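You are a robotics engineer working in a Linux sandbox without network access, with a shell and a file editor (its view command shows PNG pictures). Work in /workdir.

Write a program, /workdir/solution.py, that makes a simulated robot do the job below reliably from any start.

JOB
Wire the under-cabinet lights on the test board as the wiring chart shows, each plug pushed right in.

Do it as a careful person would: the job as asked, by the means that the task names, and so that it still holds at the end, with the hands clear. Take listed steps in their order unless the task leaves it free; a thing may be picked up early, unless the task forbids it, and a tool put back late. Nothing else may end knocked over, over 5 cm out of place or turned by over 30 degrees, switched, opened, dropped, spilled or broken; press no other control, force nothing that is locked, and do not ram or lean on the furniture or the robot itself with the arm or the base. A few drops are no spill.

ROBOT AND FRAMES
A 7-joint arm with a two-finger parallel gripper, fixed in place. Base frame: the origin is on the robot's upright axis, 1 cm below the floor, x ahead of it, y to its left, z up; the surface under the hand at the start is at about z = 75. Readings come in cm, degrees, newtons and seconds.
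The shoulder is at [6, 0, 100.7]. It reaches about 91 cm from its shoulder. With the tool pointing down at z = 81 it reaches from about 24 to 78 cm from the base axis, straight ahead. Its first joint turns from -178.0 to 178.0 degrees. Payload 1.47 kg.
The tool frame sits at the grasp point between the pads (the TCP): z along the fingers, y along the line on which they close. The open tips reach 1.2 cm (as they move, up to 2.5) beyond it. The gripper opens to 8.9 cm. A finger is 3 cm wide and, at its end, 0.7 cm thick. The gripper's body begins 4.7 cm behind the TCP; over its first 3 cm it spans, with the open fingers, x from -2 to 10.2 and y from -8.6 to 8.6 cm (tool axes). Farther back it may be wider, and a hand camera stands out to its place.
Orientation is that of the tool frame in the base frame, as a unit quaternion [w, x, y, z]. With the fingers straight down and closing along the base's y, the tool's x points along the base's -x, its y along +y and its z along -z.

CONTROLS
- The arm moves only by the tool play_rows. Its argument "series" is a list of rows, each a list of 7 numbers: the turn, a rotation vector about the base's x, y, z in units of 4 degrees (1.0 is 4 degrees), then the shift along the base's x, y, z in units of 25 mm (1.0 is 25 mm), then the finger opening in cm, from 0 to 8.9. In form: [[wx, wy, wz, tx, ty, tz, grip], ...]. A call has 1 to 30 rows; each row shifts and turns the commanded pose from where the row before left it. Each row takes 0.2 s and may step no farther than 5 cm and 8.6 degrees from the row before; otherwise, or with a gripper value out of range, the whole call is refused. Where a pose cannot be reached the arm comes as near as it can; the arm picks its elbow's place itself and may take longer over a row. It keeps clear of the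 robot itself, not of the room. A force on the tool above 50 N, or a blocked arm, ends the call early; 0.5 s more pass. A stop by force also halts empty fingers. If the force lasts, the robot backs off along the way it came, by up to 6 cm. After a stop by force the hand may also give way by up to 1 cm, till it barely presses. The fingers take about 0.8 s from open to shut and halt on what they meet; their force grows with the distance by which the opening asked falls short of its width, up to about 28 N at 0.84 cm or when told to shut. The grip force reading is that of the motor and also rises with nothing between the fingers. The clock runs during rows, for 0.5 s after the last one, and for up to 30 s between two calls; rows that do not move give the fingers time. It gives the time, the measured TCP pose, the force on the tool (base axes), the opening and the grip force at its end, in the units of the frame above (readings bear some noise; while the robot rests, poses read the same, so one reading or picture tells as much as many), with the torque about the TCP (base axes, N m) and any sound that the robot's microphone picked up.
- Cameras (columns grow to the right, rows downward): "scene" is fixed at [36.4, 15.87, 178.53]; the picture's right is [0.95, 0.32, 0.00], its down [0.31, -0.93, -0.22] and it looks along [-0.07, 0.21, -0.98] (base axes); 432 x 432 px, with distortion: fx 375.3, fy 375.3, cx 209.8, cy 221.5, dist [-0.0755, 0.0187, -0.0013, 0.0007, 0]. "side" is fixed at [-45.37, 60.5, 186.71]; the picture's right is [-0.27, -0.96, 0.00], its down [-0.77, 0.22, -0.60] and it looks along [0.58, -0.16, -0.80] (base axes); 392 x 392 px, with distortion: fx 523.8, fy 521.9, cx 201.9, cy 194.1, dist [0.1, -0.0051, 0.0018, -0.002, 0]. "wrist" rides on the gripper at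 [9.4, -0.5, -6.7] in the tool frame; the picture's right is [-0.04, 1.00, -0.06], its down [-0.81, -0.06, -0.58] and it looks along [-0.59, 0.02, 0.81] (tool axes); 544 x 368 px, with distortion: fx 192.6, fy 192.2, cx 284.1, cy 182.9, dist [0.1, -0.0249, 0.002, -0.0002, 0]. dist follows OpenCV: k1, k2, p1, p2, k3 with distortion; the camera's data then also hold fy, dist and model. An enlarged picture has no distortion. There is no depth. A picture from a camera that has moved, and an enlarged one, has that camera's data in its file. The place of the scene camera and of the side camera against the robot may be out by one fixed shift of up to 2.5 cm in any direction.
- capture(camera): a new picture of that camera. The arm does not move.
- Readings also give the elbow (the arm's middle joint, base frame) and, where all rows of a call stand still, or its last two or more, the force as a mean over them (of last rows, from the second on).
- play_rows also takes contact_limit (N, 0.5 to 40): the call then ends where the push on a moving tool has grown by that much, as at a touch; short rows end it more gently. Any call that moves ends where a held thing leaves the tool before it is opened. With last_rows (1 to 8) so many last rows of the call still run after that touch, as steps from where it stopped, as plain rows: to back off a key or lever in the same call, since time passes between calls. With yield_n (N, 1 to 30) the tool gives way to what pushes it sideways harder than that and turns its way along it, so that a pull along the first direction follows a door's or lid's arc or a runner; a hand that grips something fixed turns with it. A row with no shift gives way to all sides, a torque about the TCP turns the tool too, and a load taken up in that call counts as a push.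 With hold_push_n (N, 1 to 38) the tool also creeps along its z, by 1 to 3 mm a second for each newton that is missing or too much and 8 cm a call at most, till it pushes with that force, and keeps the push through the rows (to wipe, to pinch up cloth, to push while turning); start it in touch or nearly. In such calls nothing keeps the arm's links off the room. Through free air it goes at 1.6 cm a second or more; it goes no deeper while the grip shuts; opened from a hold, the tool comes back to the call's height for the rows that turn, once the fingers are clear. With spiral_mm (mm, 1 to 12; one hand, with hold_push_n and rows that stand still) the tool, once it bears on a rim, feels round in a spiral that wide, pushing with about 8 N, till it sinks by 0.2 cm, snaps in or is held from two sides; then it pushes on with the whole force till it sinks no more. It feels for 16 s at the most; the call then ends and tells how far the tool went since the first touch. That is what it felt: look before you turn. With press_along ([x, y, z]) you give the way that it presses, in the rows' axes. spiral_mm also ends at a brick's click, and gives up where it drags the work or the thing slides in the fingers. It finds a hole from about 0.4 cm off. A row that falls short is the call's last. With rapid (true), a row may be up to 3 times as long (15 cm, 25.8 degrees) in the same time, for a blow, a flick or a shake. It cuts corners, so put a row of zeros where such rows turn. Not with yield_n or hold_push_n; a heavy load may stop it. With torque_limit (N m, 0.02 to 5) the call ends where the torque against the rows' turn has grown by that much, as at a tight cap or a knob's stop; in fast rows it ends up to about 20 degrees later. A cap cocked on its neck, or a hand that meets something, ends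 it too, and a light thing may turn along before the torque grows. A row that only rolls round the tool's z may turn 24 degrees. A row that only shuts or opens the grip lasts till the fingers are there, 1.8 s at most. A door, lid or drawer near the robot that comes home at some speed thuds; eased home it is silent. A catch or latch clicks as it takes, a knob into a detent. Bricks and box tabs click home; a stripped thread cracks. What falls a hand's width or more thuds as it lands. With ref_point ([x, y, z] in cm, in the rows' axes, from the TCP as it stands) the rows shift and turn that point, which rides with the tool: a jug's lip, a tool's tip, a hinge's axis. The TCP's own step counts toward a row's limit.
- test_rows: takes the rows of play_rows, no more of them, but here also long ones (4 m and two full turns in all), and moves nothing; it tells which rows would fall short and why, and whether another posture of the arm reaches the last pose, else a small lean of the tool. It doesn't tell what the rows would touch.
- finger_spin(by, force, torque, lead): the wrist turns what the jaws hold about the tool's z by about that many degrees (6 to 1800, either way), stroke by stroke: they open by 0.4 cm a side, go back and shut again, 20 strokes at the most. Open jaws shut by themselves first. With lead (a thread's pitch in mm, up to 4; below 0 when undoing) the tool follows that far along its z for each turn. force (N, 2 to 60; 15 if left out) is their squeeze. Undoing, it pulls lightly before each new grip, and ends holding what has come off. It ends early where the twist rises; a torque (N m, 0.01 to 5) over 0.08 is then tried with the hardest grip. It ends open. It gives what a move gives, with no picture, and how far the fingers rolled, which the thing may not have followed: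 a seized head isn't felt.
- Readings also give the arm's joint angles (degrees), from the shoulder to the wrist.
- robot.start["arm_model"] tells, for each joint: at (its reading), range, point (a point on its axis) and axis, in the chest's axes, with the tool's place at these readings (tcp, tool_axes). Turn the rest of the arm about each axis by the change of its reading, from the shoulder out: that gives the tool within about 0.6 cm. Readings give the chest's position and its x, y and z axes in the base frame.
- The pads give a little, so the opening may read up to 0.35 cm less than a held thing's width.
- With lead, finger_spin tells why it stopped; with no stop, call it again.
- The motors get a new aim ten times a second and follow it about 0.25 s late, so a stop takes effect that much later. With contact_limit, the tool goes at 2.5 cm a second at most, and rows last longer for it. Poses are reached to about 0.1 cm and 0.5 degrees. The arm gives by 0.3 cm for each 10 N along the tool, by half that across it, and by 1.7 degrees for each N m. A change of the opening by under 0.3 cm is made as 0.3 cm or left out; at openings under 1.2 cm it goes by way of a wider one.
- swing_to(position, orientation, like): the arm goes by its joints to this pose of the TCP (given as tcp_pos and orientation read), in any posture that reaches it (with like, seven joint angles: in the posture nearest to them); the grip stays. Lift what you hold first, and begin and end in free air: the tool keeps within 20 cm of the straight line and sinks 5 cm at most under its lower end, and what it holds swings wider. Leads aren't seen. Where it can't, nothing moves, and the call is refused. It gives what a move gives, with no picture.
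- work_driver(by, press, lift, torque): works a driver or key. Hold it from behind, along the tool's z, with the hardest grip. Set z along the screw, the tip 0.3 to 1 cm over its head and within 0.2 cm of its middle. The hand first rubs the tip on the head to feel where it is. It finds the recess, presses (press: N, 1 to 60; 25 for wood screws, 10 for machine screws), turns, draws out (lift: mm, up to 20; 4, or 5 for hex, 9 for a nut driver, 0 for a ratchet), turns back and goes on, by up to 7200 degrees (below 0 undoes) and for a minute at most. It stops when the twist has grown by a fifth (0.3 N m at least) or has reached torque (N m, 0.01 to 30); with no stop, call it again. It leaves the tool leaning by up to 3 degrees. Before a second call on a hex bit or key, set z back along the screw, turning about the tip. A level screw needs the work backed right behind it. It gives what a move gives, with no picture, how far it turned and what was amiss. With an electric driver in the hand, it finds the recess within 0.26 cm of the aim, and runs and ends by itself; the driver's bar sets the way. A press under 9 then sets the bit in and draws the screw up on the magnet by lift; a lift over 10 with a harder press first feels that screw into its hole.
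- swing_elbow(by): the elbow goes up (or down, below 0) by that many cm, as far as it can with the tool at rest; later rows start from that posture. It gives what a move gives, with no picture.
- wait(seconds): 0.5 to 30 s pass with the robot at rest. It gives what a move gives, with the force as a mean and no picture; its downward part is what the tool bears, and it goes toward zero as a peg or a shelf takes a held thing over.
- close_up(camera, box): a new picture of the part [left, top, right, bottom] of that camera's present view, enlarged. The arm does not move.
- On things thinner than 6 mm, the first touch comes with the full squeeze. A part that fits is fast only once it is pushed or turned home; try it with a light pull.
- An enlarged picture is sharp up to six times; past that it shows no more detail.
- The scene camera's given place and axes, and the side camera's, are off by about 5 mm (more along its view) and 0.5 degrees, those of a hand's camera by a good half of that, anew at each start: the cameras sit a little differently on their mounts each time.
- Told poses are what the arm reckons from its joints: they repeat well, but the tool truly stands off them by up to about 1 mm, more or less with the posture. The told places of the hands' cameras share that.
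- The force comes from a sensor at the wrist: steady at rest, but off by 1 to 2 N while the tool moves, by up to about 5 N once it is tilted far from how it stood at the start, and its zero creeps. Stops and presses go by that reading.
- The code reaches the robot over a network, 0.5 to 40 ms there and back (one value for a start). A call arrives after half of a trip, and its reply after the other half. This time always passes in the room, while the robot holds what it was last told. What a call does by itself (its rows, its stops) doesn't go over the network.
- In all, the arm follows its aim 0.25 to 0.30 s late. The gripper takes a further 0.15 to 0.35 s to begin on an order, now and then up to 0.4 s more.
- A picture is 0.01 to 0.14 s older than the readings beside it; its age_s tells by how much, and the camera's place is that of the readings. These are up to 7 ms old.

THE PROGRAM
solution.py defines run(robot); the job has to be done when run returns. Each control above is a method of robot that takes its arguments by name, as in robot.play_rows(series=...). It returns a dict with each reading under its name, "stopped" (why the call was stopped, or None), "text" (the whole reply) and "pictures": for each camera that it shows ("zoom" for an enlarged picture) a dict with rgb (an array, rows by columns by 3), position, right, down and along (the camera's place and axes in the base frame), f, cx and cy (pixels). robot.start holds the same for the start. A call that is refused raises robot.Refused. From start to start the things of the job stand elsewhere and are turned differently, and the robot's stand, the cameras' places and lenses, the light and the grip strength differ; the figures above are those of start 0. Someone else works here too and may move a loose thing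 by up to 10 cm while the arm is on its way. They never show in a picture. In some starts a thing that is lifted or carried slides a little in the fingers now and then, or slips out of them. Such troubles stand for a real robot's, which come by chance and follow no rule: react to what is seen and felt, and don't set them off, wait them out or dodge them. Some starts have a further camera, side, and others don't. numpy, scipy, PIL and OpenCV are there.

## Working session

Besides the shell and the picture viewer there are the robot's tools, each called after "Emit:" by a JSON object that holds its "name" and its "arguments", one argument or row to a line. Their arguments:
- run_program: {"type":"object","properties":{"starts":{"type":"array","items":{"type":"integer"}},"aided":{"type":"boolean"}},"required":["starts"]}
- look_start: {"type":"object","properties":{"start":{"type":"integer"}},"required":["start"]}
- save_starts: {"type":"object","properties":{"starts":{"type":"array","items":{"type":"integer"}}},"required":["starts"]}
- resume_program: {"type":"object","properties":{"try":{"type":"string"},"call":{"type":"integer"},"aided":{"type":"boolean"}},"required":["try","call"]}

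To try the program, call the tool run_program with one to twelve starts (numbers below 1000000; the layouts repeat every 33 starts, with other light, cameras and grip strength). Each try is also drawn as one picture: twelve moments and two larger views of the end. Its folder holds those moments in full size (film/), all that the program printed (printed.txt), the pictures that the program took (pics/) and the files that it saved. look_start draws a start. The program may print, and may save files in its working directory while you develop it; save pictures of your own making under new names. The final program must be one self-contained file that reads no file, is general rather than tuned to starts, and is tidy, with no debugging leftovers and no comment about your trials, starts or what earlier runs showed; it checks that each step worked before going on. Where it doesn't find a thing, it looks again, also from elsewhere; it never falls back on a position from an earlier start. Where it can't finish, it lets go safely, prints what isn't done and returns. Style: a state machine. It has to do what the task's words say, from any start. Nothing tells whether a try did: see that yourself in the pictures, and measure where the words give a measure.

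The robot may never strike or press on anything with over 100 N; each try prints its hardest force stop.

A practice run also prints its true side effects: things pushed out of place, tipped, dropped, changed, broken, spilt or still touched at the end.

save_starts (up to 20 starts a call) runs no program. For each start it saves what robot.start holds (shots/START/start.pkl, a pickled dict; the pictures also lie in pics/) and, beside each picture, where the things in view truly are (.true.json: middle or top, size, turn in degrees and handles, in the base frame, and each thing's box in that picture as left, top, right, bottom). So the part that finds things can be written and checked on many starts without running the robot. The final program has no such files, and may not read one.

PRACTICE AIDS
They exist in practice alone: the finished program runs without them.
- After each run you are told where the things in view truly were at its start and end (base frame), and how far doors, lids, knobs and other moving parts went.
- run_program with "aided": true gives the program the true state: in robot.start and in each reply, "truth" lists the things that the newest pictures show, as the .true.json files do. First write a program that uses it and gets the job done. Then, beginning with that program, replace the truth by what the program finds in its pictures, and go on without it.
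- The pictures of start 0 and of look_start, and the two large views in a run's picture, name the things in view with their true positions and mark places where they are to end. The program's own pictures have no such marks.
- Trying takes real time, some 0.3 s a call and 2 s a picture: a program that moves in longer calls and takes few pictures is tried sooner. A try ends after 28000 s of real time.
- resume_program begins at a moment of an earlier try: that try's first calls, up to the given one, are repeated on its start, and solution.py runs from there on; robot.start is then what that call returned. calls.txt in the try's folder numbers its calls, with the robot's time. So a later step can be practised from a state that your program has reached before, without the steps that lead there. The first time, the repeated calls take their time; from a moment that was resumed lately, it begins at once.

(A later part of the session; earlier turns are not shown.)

```bash
cd /workdir && cat src/30_view.py src/40_plug.py
```

```text
# ---------------------------------------------------------------------------------------------- the table from above

CELL = 0.05
COLOURS = ("black", "white")
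AREA = np.array([[-40.0, -42.0], [57.0, 3.0]])


def ramp(x, zero, one):
    return np.clip((x - zero) / (one - zero), 0, 1).astype(np.float32)


def tint_and_light(rgb, blur):
    """How blue and how bright each pixel is: wood is yellow, while the leads have no colour."""
    image = cv2.GaussianBlur(rgb.astype(np.float32), (0, 0), blur)
    red, green, blue = cv2.split(image)
    return np.log((blue + 10) / np.sqrt((red + 10) * (green + 10))), np.maximum(np.maximum(red, green), blue) + 4


def lead_masks(tint, light, ground_tint, ground_light, neutral):
    """For each colour of lead, how surely each pixel belongs to one."""
    plain = ramp((tint - ground_tint) / np.maximum(neutral - ground_tint, 0.08), 0.22, 0.65)
    plain *= cv2.erode(ramp(tint - neutral, 0.3, 0.2), disc(2))
    shade = light / ground_light
    return {"black": np.maximum(ramp(shade, 0.48, 0.28), plain * ramp(shade, 0.6, 0.5)),
            "white": plain * ramp(shade, 0.5, 0.65)}


def broad_median(image, low, high):
    small = cv2.resize(ramp(image, low, high) * 255, None, fx=0.25, fy=0.25, interpolation=cv2.INTER_AREA)
    small = cv2.medianBlur(np.round(small).astype(np.uint8), 37).astype(np.float32)
    return cv2.resize(small, image.shape[1::-1]) * ((high - low) / 255) + low


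class TopView(Camera):
    """Pictures from one place, joined into a single one that looks straight down on the table."""

    def __init__(self, cameras, board, table_z):
        self.level = np.array([0, 0, table_z + 0.2])
        self.pos, self.dist = cameras[0].pos, np.zeros(5)
        self.axes = np.array([board.along, -board.inward, -UP])
        self.size = (np.ptp(AREA, axis=0) / CELL).astype(int)
        self.focal = np.full(2, (self.pos[2] - self.level[2]) / CELL)
        self.centre = (board.flat(self.pos) - [AREA[0, 0], AREA[1, 1]]) * [1, -1] / CELL
        self.rgb, depth = np.zeros((*self.size[::-1], 3), np.uint8), np.zeros(self.size[::-1], np.float32)
        for camera in cameras:
            corners = camera.size * np.array([[0.3, 0.3], [0.7, 0.3], [0.7, 0.7], [0.3, 0.7]])
            warp = cv2.getPerspectiveTransform(np.float32(corners), np.float32(self.project(camera.on_plane(corners, self.level))))
            inside = np.float32(camera.margin(np.dstack(np.meshgrid(*map(np.arange, camera.size)))))
            inside = cv2.warpPerspective(inside, warp, self.size)
            cv2.copyTo(cv2.warpPerspective(camera.rgb, warp, self.size), np.uint8(inside > depth), self.rgb)
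            depth = np.maximum(depth, inside)
        u, v = np.meshgrid(AREA[0, 0] + np.arange(self.size[0]) * CELL, AREA[1, 1] - np.arange(self.size[1]) * CELL)
        faces = np.interp(np.arange(self.size[0]), *self.project(board.sockets).T)
        self.shown = (np.arange(self.size[1])[:, None] > faces + 0.5 / CELL) | (u < SOCKET_SPACING[0] - 12)
        self.sort_pixels(u, v, depth > 0)

    def sort_pixels(self, u, v, seen):
        """Finds the table's edges and the leads: by their colour on the table, and as thin lines beyond it."""
        tint, self.light = tint_and_light(self.rgb, 0.8)
        ground_tint, ground_light = broad_median(tint, -1.0, 0.3), broad_median(self.light, 4, 259)
        rows, columns = abs(v[:, 0] + 15) < 12, abs(u[0] - 12) < 32
        middle = rows[:, None] & columns & seen
        wood_tint, wood_light = np.median(tint[middle]), np.median(self.light[middle])
        self.neutral = np.percentile(tint[middle & (self.light > 0.7 * ground_light)], 99.2)
        bare = (abs(tint - self.neutral) > 0.4 * (self.neutral - wood_tint)) & (self.light > 0.62 * wood_light)
        gaps_u = u[0, ndi.maximum_filter1d(bare[rows].mean(0), 5) < 0.2]
        gaps_v = v[bare[:, columns].mean(1) < 0.35, 0]
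        self.edges = (gaps_u[gaps_u < -25].max(initial=AREA[0, 0]) + 0.2, gaps_u[gaps_u > 45].min(initial=AREA[1, 0]) - 0.3,
                      gaps_v[gaps_v < -25].max(initial=AREA[0, 1]) + 0.3)
        self.table = (u > self.edges[0]) & (u < self.edges[1]) & (v > self.edges[2]) & self.shown & seen
        masks = lead_masks(tint, self.light, np.maximum(ground_tint, wood_tint - 0.1), ground_light, self.neutral)
        lines = {"black": ramp(cv2.morphologyEx(self.light, cv2.MORPH_CLOSE, disc(6)) / self.light, 1.3, 2.0),
                 "white": ramp(self.light / cv2.morphologyEx(self.light, cv2.MORPH_OPEN, disc(6)), 1.15, 1.5)
                 * ramp(self.light / wood_light, 0.45, 0.65)}
        self.masks = {colour: np.where(self.table, masks[colour], lines[colour]) * self.shown for colour in COLOURS}
        self.tape = cv2.dilate(np.uint8(tint > self.neutral + 0.25), disc(3)) > 0


# ---------------------------------------------------------------------------------------------- plugs

BARREL, BARREL_RADIUS = 0.9, 0.275
BODY, BODY_HALF = 2.55, 0.55
SLEEVE = 0.78
CABLE_RADIUS = 0.18


def plug_parts():
    """Corner points of a plug's body, sleeve and barrel; x runs forward from the body's front."""
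    def rings(*cuts):
        return np.array([[x, r * np.cos(a), r * np.sin(a)] for x, r in cuts for a in np.arange(20) * np.pi / 10])

    rounding = 0.12
    ball = unit(np.array([d for d in itertools.product((-1, 0, 1), repeat=3) if any(d)], float)) * rounding
    inner = BODY_HALF - rounding
    corners = np.array(list(itertools.product((-rounding, rounding - BODY), (-inner, inner), (-inner, inner))))
    nose = [(BARREL - BARREL_RADIUS * (1 - np.sin(a)), BARREL_RADIUS * np.cos(a)) for a in np.linspace(0, 1.4, 5)]
    return [(corners[:, None] + ball).reshape(-1, 3), rings((-BODY, 0.39), (-BODY - SLEEVE, 0.225)),
            rings((0, BARREL_RADIUS), *nose)]


PLUG_PARTS = plug_parts()


class Plug:
    """A plug's pose: the middle of its body's front, and its heading, upward tilt and roll in radians."""

    def __init__(self, colour, pos, yaw, tilt=0.0, roll=0.0, scale=1.0):
        self.colour, self.pos, self.scale = colour, np.asarray(pos, float), scale
        self.yaw, self.tilt, self.roll = yaw, tilt, (roll + np.pi / 4) % (np.pi / 2) - np.pi / 4
        self.axes = Rotation.from_euler("ZYX", [yaw, -tilt, roll]).as_matrix()
        self.heading = np.array([np.cos(yaw), np.sin(yaw), 0.0])
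        self.numbers = np.array([*self.pos, yaw, tilt, roll, scale])

    def with_numbers(self, numbers):
        return Plug(self.colour, numbers[:3], *numbers[3:])

    def place(self, points):
        return self.pos + np.asarray(points) @ self.axes.T * self.scale

    def at(self, x):
        return self.place([x, 0, 0])

    @property
    def middle(self):
        return self.at(-BODY / 2)

    def cover(self, camera):
        """The pixels of a picture that the plug takes up."""
        image = np.zeros(camera.size[::-1], np.uint8)
        for part in PLUG_PARTS:
            cv2.fillConvexPoly(image, cv2.convexHull(np.round(camera.project(self.place(part))).astype(np.int32)), 1)
        return image

    def outline(self, camera):
        """Points of the plug that make its outline in a picture, the outward way there, and their part."""
        pieces, hulls = [], []
        for number, part in enumerate(PLUG_PARTS):
            px = camera.project(self.place(part))
            order = cv2.convexHull(np.float32(px), returnPoints=False)[:, 0]
            hulls.append(np.float32(px[order]))
            order = np.append(order, order[0])
            sides = np.diff(px[order], axis=0)
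            run = np.append(0, np.cumsum(np.linalg.norm(sides, axis=1)))
            stops = np.linspace(0, run[-1], 60 if number == 0 else 24, endpoint=False)
            points = np.column_stack([np.interp(stops, run, c) for c in part[order].T])
            outward = unit(sides[np.searchsorted(run, stops, "right") - 1] @ [[0, -1], [1, 0]])
            pieces.append((points, outward, np.full(len(stops), number)))
        points, outward, parts = map(np.concatenate, zip(*pieces))
        px = camera.project(self.place(points))
        shown = [all(cv2.pointPolygonTest(hull, tuple(p + 3 * n), False) < 0 for hull in hulls) for p, n in zip(px, outward)]
        shown &= camera.margin(px) > 3
        return points[shown], outward[shown], parts[shown]


def fit_plug(guess, spread, views, reaches, start=None):
    """Fits the plug's outline to edges in (camera, one mask for each part) views; gives the share that was met, too."""
    plug, share = start or guess, 0.0
    for reach in reaches:
        edges = []
        for camera, masks in views:
            density = camera.focal[0] / ((plug.middle - camera.pos) @ camera.axes[2])
            points, outward, parts = plug.outline(camera)
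            points, outward, parts = (x[parts < len(masks)] for x in (points, outward, parts))
            if len(points) < 10:
                return plug, 0.0
            px, offsets = camera.project(plug.place(points)), np.arange(-0.6, 0.6, 0.01)
            line = px[:, None] + outward[:, None] * offsets[:, None] * density
            profiles = np.choose(parts[:, None], [sample(mask, line) for mask in masks])
            fall = -ndi.gaussian_filter1d(profiles, 3, axis=1, order=1) * 7.5
            best = (fall * np.exp(-0.5 * (offsets / reach) ** 2)).argmax(1)
            strength = ramp(fall[np.arange(len(best)), best], 0.1, 0.5)
            edges.append((camera, points, outward / density, line[np.arange(len(best)), best], strength))

        def misses(numbers):
            moved = plug.with_numbers(numbers)
            return np.concatenate([((c.project(moved.place(p)) - found) * n).sum(1) for c, p, n, found, _ in edges])

        weights, tolerance = np.concatenate([e[4] for e in edges]), max(reach / 4, 0.02)
        for _ in range(2):
            miss = misses(plug.numbers)
            slopes = np.column_stack([(misses(plug.numbers + d) - miss) / 1e-4 for d in np.eye(7) * 1e-4])
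            trust = weights / (1 + (miss / tolerance) ** 2) / (3 * tolerance) ** 2
            stiffness = slopes.T * trust @ slopes + np.diag(1 / np.square(spread))
            pull = slopes.T @ (trust * miss) + (plug.numbers - guess.numbers) / np.square(spread)
            plug = plug.with_numbers(plug.numbers - np.linalg.solve(stiffness, pull))
        share = float(np.mean(weights * np.exp(-0.5 * (misses(plug.numbers) / (2 * tolerance)) ** 2)))
    return plug, share


def close_masks(camera, neutral):
    """The leads' masks in a picture that shows little else than leads on wood."""
    tint, light = tint_and_light(camera.rgb, 1.0)
    wood = (tint < neutral - 0.1) & (light > 40) | (tint < np.percentile(tint, 10))
    return lead_masks(tint, light, np.percentile(tint[wood], 70), np.median(light[wood]), neutral)


def patch(xs, ys):
    return np.array([[x, y, 0] for x in xs for y in ys])


def find_plugs(view, colour, scale, seated):
    """The loose plugs of one colour in a top view, each with a score, the surest first."""
    mask = view.masks[colour]
    loose = (mask > 0.35) & view.table
    for plug in seated:
        loose &= cv2.dilate(plug.cover(view), disc(1)) == 0
    places = np.argwhere(cv2.erode(np.uint8(loose), disc(0.36 / CELL))[::3, ::3])[:8000, ::-1] * 3
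    if not len(places):
        return []
    inside = np.vstack([patch(np.linspace(-1.1, 1.1, 7), (-0.4, 0, 0.4)), patch((-1.5, -1.8, -2.1, -2.4), (0,))])
    around = np.vstack([patch((-1, -0.5, 0, 0.5, 1), (-1.1, -0.8, 0.8, 1.1)), patch((-2.3, -1.8, 1.6, 2.0), (-0.5, 0.5))])
    angles = np.radians(np.arange(0, 360, 7.5))
    scores = []
    for angle in angles:
        spin = turn(UP, np.degrees(angle)).T[:, :2] * scale / CELL
        scores.append(2 * sample(mask, places[:, None] + inside @ spin).mean(1) - sample(mask, places[:, None] + around @ spin).mean(1))
    scores, found = np.array(scores), []
    while scores.max() > 1.25 and len(found) < 80:
        turn_index, index = np.unravel_index(scores.argmax(), scores.shape)
        angle = angles[turn_index]
        scores[np.ix_(np.cos(angles - angle) > 0.8, np.linalg.norm(places - places[index], axis=1) < 0.8 / CELL)] = 0
        heading = np.array([np.cos(angle), np.sin(angle), 0]) @ view.axes
        middle = view.on_plane(places[index], view.level + UP * 0.4)
        guess = Plug(colour, middle + heading * BODY / 2 * scale, np.arctan2(heading[1], heading[0]), scale=scale)
        plug, share = fit_plug(guess, [0.5, 0.5, 0.01, 0.3, 0.01, 0.1, 0.02], [(view, [mask, mask])], [0.35, 0.25, 0.16])
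        body, barrel, sleeve = (np.log(sample(view.light, view.project(plug.place(patch(xs, (-0.15, 0, 0.15))))[None]))
                                for xs in (np.linspace(-2.2, -0.4, 5), np.linspace(0.3, 0.8, 5), np.linspace(-3.3, -2.8, 5)))
        metal = np.subtract(*(np.minimum(abs(x - np.median(body)), 0.4).mean() for x in (barrel, sleeve)))
        filled = sample(mask, view.project(plug.place(inside - [BODY / 2, 0, 0]))[None]).mean()
        found.append((share + 0.6 * metal + 1.5 * (filled - 1), plug))
    plugs, taken = [], np.zeros(mask.shape, bool)
    for score, plug in sorted(found, key=lambda f: -f[0]):
        cover = plug.cover(view) > 0
        if score > 0.3 and taken[cover].mean() < 0.4:
            plugs.append((score, plug))
            taken |= cover
    return plugs
```

```bash
cd /workdir && cat src/50_trace.py src/60_plan.py
```

```text
# ---------------------------------------------------------------------------------------------- following the cables

CABLE_LENGTH = 36.0


def cable_pieces(mask, plug_cover):
    """Middle lines, in cm of the top view, of the stretches where a single cable runs by itself."""
    px = np.argwhere((mask > 0.45) & (cv2.dilate(plug_cover, disc(0.4 / CELL)) == 0))[:, ::-1]
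    if not len(px):
        return []
    angles = np.arange(36) * np.pi / 18
    spokes = np.column_stack([np.cos(angles), np.sin(angles)])
    ring = np.vstack([sample(mask, part[:, None] + spokes * 0.6 / CELL) for part in np.array_split(px, len(px) // 30000 + 1)])
    filled = ring > 0.4
    lone = ((filled != np.roll(filled, 1, axis=1)).sum(1) == 4) & (np.linalg.norm(filled @ spokes, axis=1) < 0.6 * filled.sum(1))
    lone &= filled.sum(1) < 1.4 * np.median(filled.sum(1))
    image = np.zeros(mask.shape, np.uint8)
    image[px[lone, 1], px[lone, 0]] = 1
    image &= cv2.blur(np.float32(image), (11, 11)) > 0.7 * cv2.blur(np.float32(mask > 0.45), (11, 11))
    labels, _ = ndi.label(image)
    pieces = []
    for label, box in enumerate(ndi.find_objects(labels), 1):
        px = np.argwhere(labels[box] == label)[:, ::-1] + [box[1].start, box[0].start]
        graph = cKDTree(px).sparse_distance_matrix(cKDTree(px), 2.3)
        bins = (dijkstra(graph, indices=dijkstra(graph, indices=0).argmax()) // 5).astype(int)
        if bins.max() < 5:
            continue
        line = np.column_stack([np.bincount(bins, c) / np.bincount(bins) for c in px.T])[1:-1]
        for _ in range(2):
            across = unit(np.gradient(ndi.gaussian_filter1d(line, 1.0, axis=0, mode="nearest"), axis=0)) @ [[0, -1], [1, 0]]
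            profile = sample(mask, line[:, None] + across[:, None] * np.arange(-7, 8)[:, None]) + 1e-3
            line = line + across * (profile @ np.arange(-7, 8) / profile.sum(1))[:, None]
        pieces.append(line * CELL)
    return pieces


def bridges(ends, ways, toll):
    """The cheapest smooth lines between loose ends: {end: {other end: (cost, toll paid, line)}}."""
    stride, stiffness, limit = 0.4, 2.0, 12.0
    turns = np.radians([0, 3, -3, 7, -7, 13, -13, 22, -22, 35, -35])
    source, trail, heading = np.arange(len(ends)), ends[:, None], bearing(ways)
    cost, paid = np.zeros(len(ends)), np.zeros(len(ends))
    cheapest, near, found = np.full(4000037, limit), cKDTree(ends), {end: {} for end in range(len(ends))}
    while len(source) and trail.shape[1] < 60:
        distance, goal = near.query(trail[:, -1], k=3, distance_upper_bound=0.9)
        i, k = np.nonzero((distance > 0.3) & (distance < 0.9))
        goal, last = goal[i, k], bearing(ends[goal[i, k]] - trail[i, -1])
        total = cost[i] + stiffness / stride * (wrapped(last - heading[i]) ** 2 + wrapped(bearing(-ways[goal]) - last) ** 2)
        order = np.argsort(total)
        for j in order[np.unique((source[i] * len(ends) + goal)[order], return_index=True)[1]]:
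            a, b = source[i[j]], goal[j]
            if a != b and total[j] < found[a].get(b, [limit])[0]:
                line = np.vstack([trail[i[j]], ends[b]])
                found[a][b], found[b][a] = (total[j], paid[i[j]], line), (total[j], paid[i[j]], line[::-1])
        headings = heading[:, None] + turns
        places = trail[:, -1:] + stride * np.dstack([np.cos(headings), np.sin(headings)])
        tolls = stride * sample(toll, places / CELL, outside=50)
        costs = (cost[:, None] + tolls + stiffness / stride * turns ** 2).ravel()
        grain = np.where(tolls > 0.35 * stride, 3, 1)
        cells = np.dstack([places / 0.1, wrapped(headings) / 0.09]) // grain[..., None]
        keys = ((cells.astype(int) @ [7919, 1299709, 104729] + source[:, None] * 611953 + grain) % len(cheapest)).ravel()
        better = np.flatnonzero(costs < cheapest[keys])
        better = better[np.argsort(costs[better])]
        better = better[np.sort(np.unique(keys[better], return_index=True)[1])][:30000]
        cheapest[keys[better]] = costs[better]
        parent = better // len(turns)
        trail = np.concatenate([trail[parent], places.reshape(-1, 1, 2)[better]], axis=1)
        source, heading, cost, paid = source[parent], headings.ravel()[better], costs[better], paid[parent] + tolls.ravel()[better]
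    return found


def routes_from(first, plug_count, pieces, links, longest):
    """Ways from one plug over pieces and bridges to others: (cost, other plug, loose ends passed)."""
    lengths = [run_along(piece)[-1] for piece in pieces]
    queue, routes = [(0.0, 0.0, (first,))], []
    for _ in range(4000):
        if not queue:
            break
        cost, length, passed = heapq.heappop(queue)
        for end, (price, _, line) in links[passed[-1]].items():
            reached = length + 0.4 * (len(line) - 0.5)
            if end < plug_count:
                routes.append((cost + price, reached, passed + (end,)))
                continue
            piece, far_end = (end - plug_count) // 2, plug_count + ((end - plug_count) ^ 1)
            if reached + lengths[piece] < longest and (end not in passed or lengths[piece] < 4):
                heapq.heappush(queue, (cost + price, reached + lengths[piece], passed + (end, far_end)))
    return routes


def smoothed(line, pieces):
    """A smooth cable through a line, and how unlikely the line's kinks make it."""
    points = evenly(line, 0.4)
    weights = np.where(pieces.query(points)[0] < 0.16, 1 / 0.04 ** 2, 1 / 0.15 ** 2)
    second, third = (np.diff(np.eye(len(points)), n, axis=0) for n in (2, 3))
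    smooth = np.linalg.solve(np.diag(weights) + 20 * second.T @ second + 2000 * third.T @ third, weights[:, None] * points)
    strain = weights * ((smooth - points) ** 2).sum(1)
    strain[1:-1] += 20 * ((second @ smooth) ** 2).sum(1)
    strain[1:-2] += 2000 * ((third @ smooth) ** 2).sum(1)
    return smooth, np.log1p(ndi.uniform_filter1d(strain, 3) / 2).sum()


def trace(view, colour, plugs, length):
    """Ways in which cables may join these plugs, the likeliest first: (cost, {(plug, plug): cable})."""
    if len(plugs) < 2:
        return [(0.0, {})]
    mask = view.masks[colour]
    other = cv2.dilate(view.masks[COLOURS[colour == "black"]], disc(3)) > 0.4
    cover = np.max([plug.cover(view) for plug in plugs], axis=0)
    pieces = cable_pieces(mask, cover)
    if not pieces:
        return [(0.0, {})]
    depth = cv2.distanceTransform(np.uint8(mask > 0.45), cv2.DIST_L2, 5) * CELL
    radius = np.median(sample(depth, np.vstack(pieces)[None] / CELL))
    toll = 0.1 + 4 * ramp(mask, 0.6, 0.1) + ramp(depth / radius, 0.8, 0.2) + 1.5 * ramp(depth / radius, 1.3, 1.9)
    toll = np.where(other | view.tape | ~view.table | (cover > 0), np.minimum(toll, 0.5), toll)
    cv2.polylines(toll, [np.int32(piece[1:-1] / CELL) for piece in pieces], False, 12.0, 7)
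    stubs = [view.project([plug.at(-BODY), plug.at(-BODY - SLEEVE)]) * CELL for plug in plugs]
    stubs = np.array(stubs + [stub for piece in pieces for stub in (piece[[2, 0]], piece[[-3, -1]])])
    links = bridges(stubs[:, 1], unit(stubs[:, 1] - stubs[:, 0]), toll)
    table, sure_points = np.float32(view.table), cKDTree(np.vstack(pieces))
    worth = np.array([run_along(piece)[-1] * (0.2 + 0.8 * sample(table, piece[None] / CELL).mean()) for piece in pieces])

    def cable(passed):
        parts = [links[a][b][2] if i % 2 == 0 else pieces[(a - len(plugs)) // 2][::b - a]
                 for i, (a, b) in enumerate(zip(passed, passed[1:]))]
        line, kinks = smoothed(np.vstack(parts), sure_points)
        run = run_along(line)
        rise = sum((plugs[i].at(-BODY - SLEEVE)[2] - view.level[2]) * (1 + np.cos(np.pi * ramp(s, 0, 7))) / 2
                   for i, s in ((passed[0], run), (passed[-1], run[-1] - run)))
        points = view.on_plane(line / CELL, view.level + rise[:, None] * UP)
        slack = 0.35 + 0.1 * (rise[0] + rise[-1]) + 0.06 * (1 - sample(table, line[None] / CELL)).sum()
        misfit = 3 * np.log1p((max(abs(run_along(points)[-1] - length) - 0.9, 0) / slack) ** 2 / 3)
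        return kinks + misfit + sum(links[a][b][1] for a, b in zip(passed[::2], passed[1::2])), points

    states = [(0.0, {}, frozenset(), np.zeros(len(pieces)))]
    for first in range(len(plugs)):
        routes = [r for r in routes_from(first, len(plugs), pieces, links, length + 5) if r[2][-1] > first and r[1] > length - 10]
        routes.sort(key=lambda r: r[0] + abs(r[1] - length))
        choices = [(passed[-1], np.bincount((np.array(passed[1:-1:2], int) - len(plugs)) // 2, minlength=len(pieces)), *cable(passed))
                   for _, _, passed in routes[:60]]
        grown = []
        for cost, cables, joined, used in states:
            grown.append((cost + (0 if first in joined else 12), cables, joined | {first}, used))
            grown += [(cost + price, {**cables, (first, last): points}, joined | {first, last}, used + uses)
                      for last, uses, price, points in choices if not joined & {first, last}]
        totals = [cost + worth @ abs(used - 1) for cost, _, joined, used in grown]
        ranking = np.argsort(totals)[:400]
        states = [grown[i] for i in ranking]
    pairings = {}
    for i in ranking:
        pairings.setdefault(frozenset(grown[i][1]), (totals[i], grown[i][1]))
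    return list(pairings.values())


# ---------------------------------------------------------------------------------------------- choosing the next move

NODES = 46
PLUG_NODES = 5
BLOCKED = 4.0


class Lead:
    """A lead as a chain of points about 1 cm apart from tip to tip, with the socket, if any, of each end."""

    def __init__(self, colour, line, sockets):
        self.colour, self.line, self.sockets = colour, line, tuple(sockets)
        from_end = np.minimum(np.arange(NODES), np.arange(NODES)[::-1])
        self.radii = np.interp(from_end, [0, 1, 3, 5], [BARREL_RADIUS, BODY_HALF, BODY_HALF, CABLE_RADIUS])
        self.tops = np.interp(from_end, [0, 1, 3, 5, 9], [0.85, 1.1, 1.1, 0.7, 0.4])
        for end, socket in enumerate(sockets):
            if socket is not None:
                self.tops[self.nodes(end)] += (SOCKET_HEIGHT - BODY_HALF) * ramp(np.arange(NODES), 12, 5)

    @staticmethod
    def nodes(end):
        return np.arange(NODES)[::1 - 2 * end]

    def pose(self, end, node=1):
        """The point that many nodes from an end, and the way that the lead points there."""
        line = self.line[self.nodes(end)]
        return line[node], unit(line[node] - line[node + 3])

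    def dragged(self, held, goal, sockets=None):
        """The lead as it would lie after the nodes `held` had been taken in a straight line to `goal`."""
        steps, stiffness = 16, 12.0
        line, spacing = self.line, run_along(self.line)[-1] / (NODES - 1)
        pinned = np.concatenate([held] + [self.nodes(end)[:PLUG_NODES] for end in (0, 1) if self.sockets[end] is not None])
        first, second = (np.diff(np.eye(NODES), n, axis=0) for n in (1, 2))
        bending = second.T * np.where(self.radii[1:-1] > 0.3, 100, 1) * stiffness @ second
        start, end = line[held].mean(0), goal.mean(0)
        spin = np.degrees(wrapped(bearing(goal[0] - goal[-1]) - bearing(line[held[0]] - line[held[-1]])))
        speed = np.full(NODES, 0.1)
        for share in np.minimum(np.arange(1, steps + 3) / steps, 1):
            drag, wish = np.where(self.radii > 0.3, 4.0, 1.0) / (speed + 0.02), np.zeros((NODES, 2))
            drag[pinned] = 1e5
            wish[held] = start + share * (end - start) + (self.line[held] - start) @ turn(UP, share * spin)[:2, :2].T - line[held]
            sides = first @ line
            pull = (first[:, :, None] * unit(sides)[:, None]).reshape(NODES - 1, -1)
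            shift = np.linalg.solve(np.kron(np.diag(drag) + bending, np.eye(2)) + 3e3 * pull.T @ pull,
                                    (drag[:, None] * wish - bending @ line).ravel()
                                    + 3e3 * pull.T @ (spacing - np.linalg.norm(sides, axis=1))).reshape(-1, 2)
            line, speed = line + shift, np.linalg.norm(shift, axis=1)
        return Lead(self.colour, line, sockets or self.sockets)

    def hindrance(self, front, heading, skip=()):
        """How much this lead is in the way of fingers that take hold of something just behind `front`."""
        keep = np.ones(NODES)
        keep[list(skip)] = 0
        fine = np.arange(0, NODES - 0.9, 0.5)
        x, y, radii, tops, keep = (np.interp(fine, np.arange(NODES), values) for values in (
            (self.line - front) @ heading, (self.line - front) @ [-heading[1], heading[0]], self.radii, self.tops, keep))

        def within(rear, fore, half_width):
            gap = np.hypot(np.maximum(np.maximum(rear - x, x - fore), 0), np.maximum(abs(y) - half_width, 0)) - radii
            return (keep == 1) * np.where(gap < 0, 1, 0.35 * ramp(gap, 2.5, 0))

        under_finger = np.where(radii > 0.25, 6 + 6 * (tops > 2), np.interp(tops, [0.4, 2.0, 3.0], [1.0, 2.5, 6]))
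        return float(np.max([within(-3.1, -0.3, 1.4 + 0.25 * tops) * under_finger, within(-3.0, 0, 0.35) * 6,
                             within(0, 1.0, 0.3) * np.where(tops > 1.2, 5, 2), within(-6, -3, 0.3) * 2]))


def hindrance(leads, index, end, node=1):
    """How hard it is to take hold of a lead from that many nodes behind one of its tips."""
    front, heading = leads[index].pose(end, node)
    own = Lead.nodes(end)[max(node - 6, 0):node + 11]
    return max(lead.hindrance(front, heading, own if i == index else ()) for i, lead in enumerate(leads))


def plan_moves(leads, board, open_links, first_cost):
    """The best order found in which to plug in the loose ends, as (lead, end, socket)."""
    @functools.lru_cache(None)
    def after(index, moves):
        if not moves:
            return leads[index]
        lead, (end, socket) = after(index, moves[:-1]), moves[-1]
        spacing = run_along(lead.line)[-1] / (NODES - 1)
        goal = board.sockets[socket] + np.outer(BARREL - spacing * np.arange(PLUG_NODES), board.inward)
        return lead.dragged(Lead.nodes(end)[:PLUG_NODES], goal[:, :2], [socket if e == end else lead.sockets[e] for e in (0, 1)])

    @functools.lru_cache(None)
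    def trouble(index, moves, end, other, other_moves):
        own = Lead.nodes(end)[:12] if other == index else ()
        return after(other, other_moves).hindrance(*after(index, moves).pose(end), own)

    def choices(state):
        taken = {socket for index, moves in enumerate(state) for socket in leads[index].sockets + tuple(m[1] for m in moves)}
        for index, moves in enumerate(state):
            sockets = [dict(moves).get(end, leads[index].sockets[end]) for end in (0, 1)]
            for end, link in itertools.product((0, 1), open_links[leads[index].colour]):
                for socket, partner in (link, link[::-1]):
                    fits = partner not in taken if sockets[1 - end] is None else partner == sockets[1 - end]
                    if sockets[end] is None and socket not in taken and fits:
                        yield index, end, socket

    plans = {((),) * len(leads): (0.0, [])}
    while True:
        longer = {}
        for state, (cost, order) in plans.items():
            for index, end, socket in choices(state):
                way = np.linalg.norm(after(index, state[index]).pose(end)[0] - board.sockets[socket, :2])
                price = 0.003 * way ** 2 + max(trouble(index, state[index], end, *other) for other in enumerate(state))
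                price += 0 if order else first_cost(index, end, socket)
                key = state[:index] + (state[index] + ((end, socket),),) + state[index + 1:]
                if cost + price < longer.get(key, [np.inf])[0]:
                    longer[key] = cost + price, order + [(index, end, socket)]
        if not longer:
            return min(plans.values())[1]
        plans = dict(sorted(longer.items(), key=lambda item: item[1][0])[:150])
```

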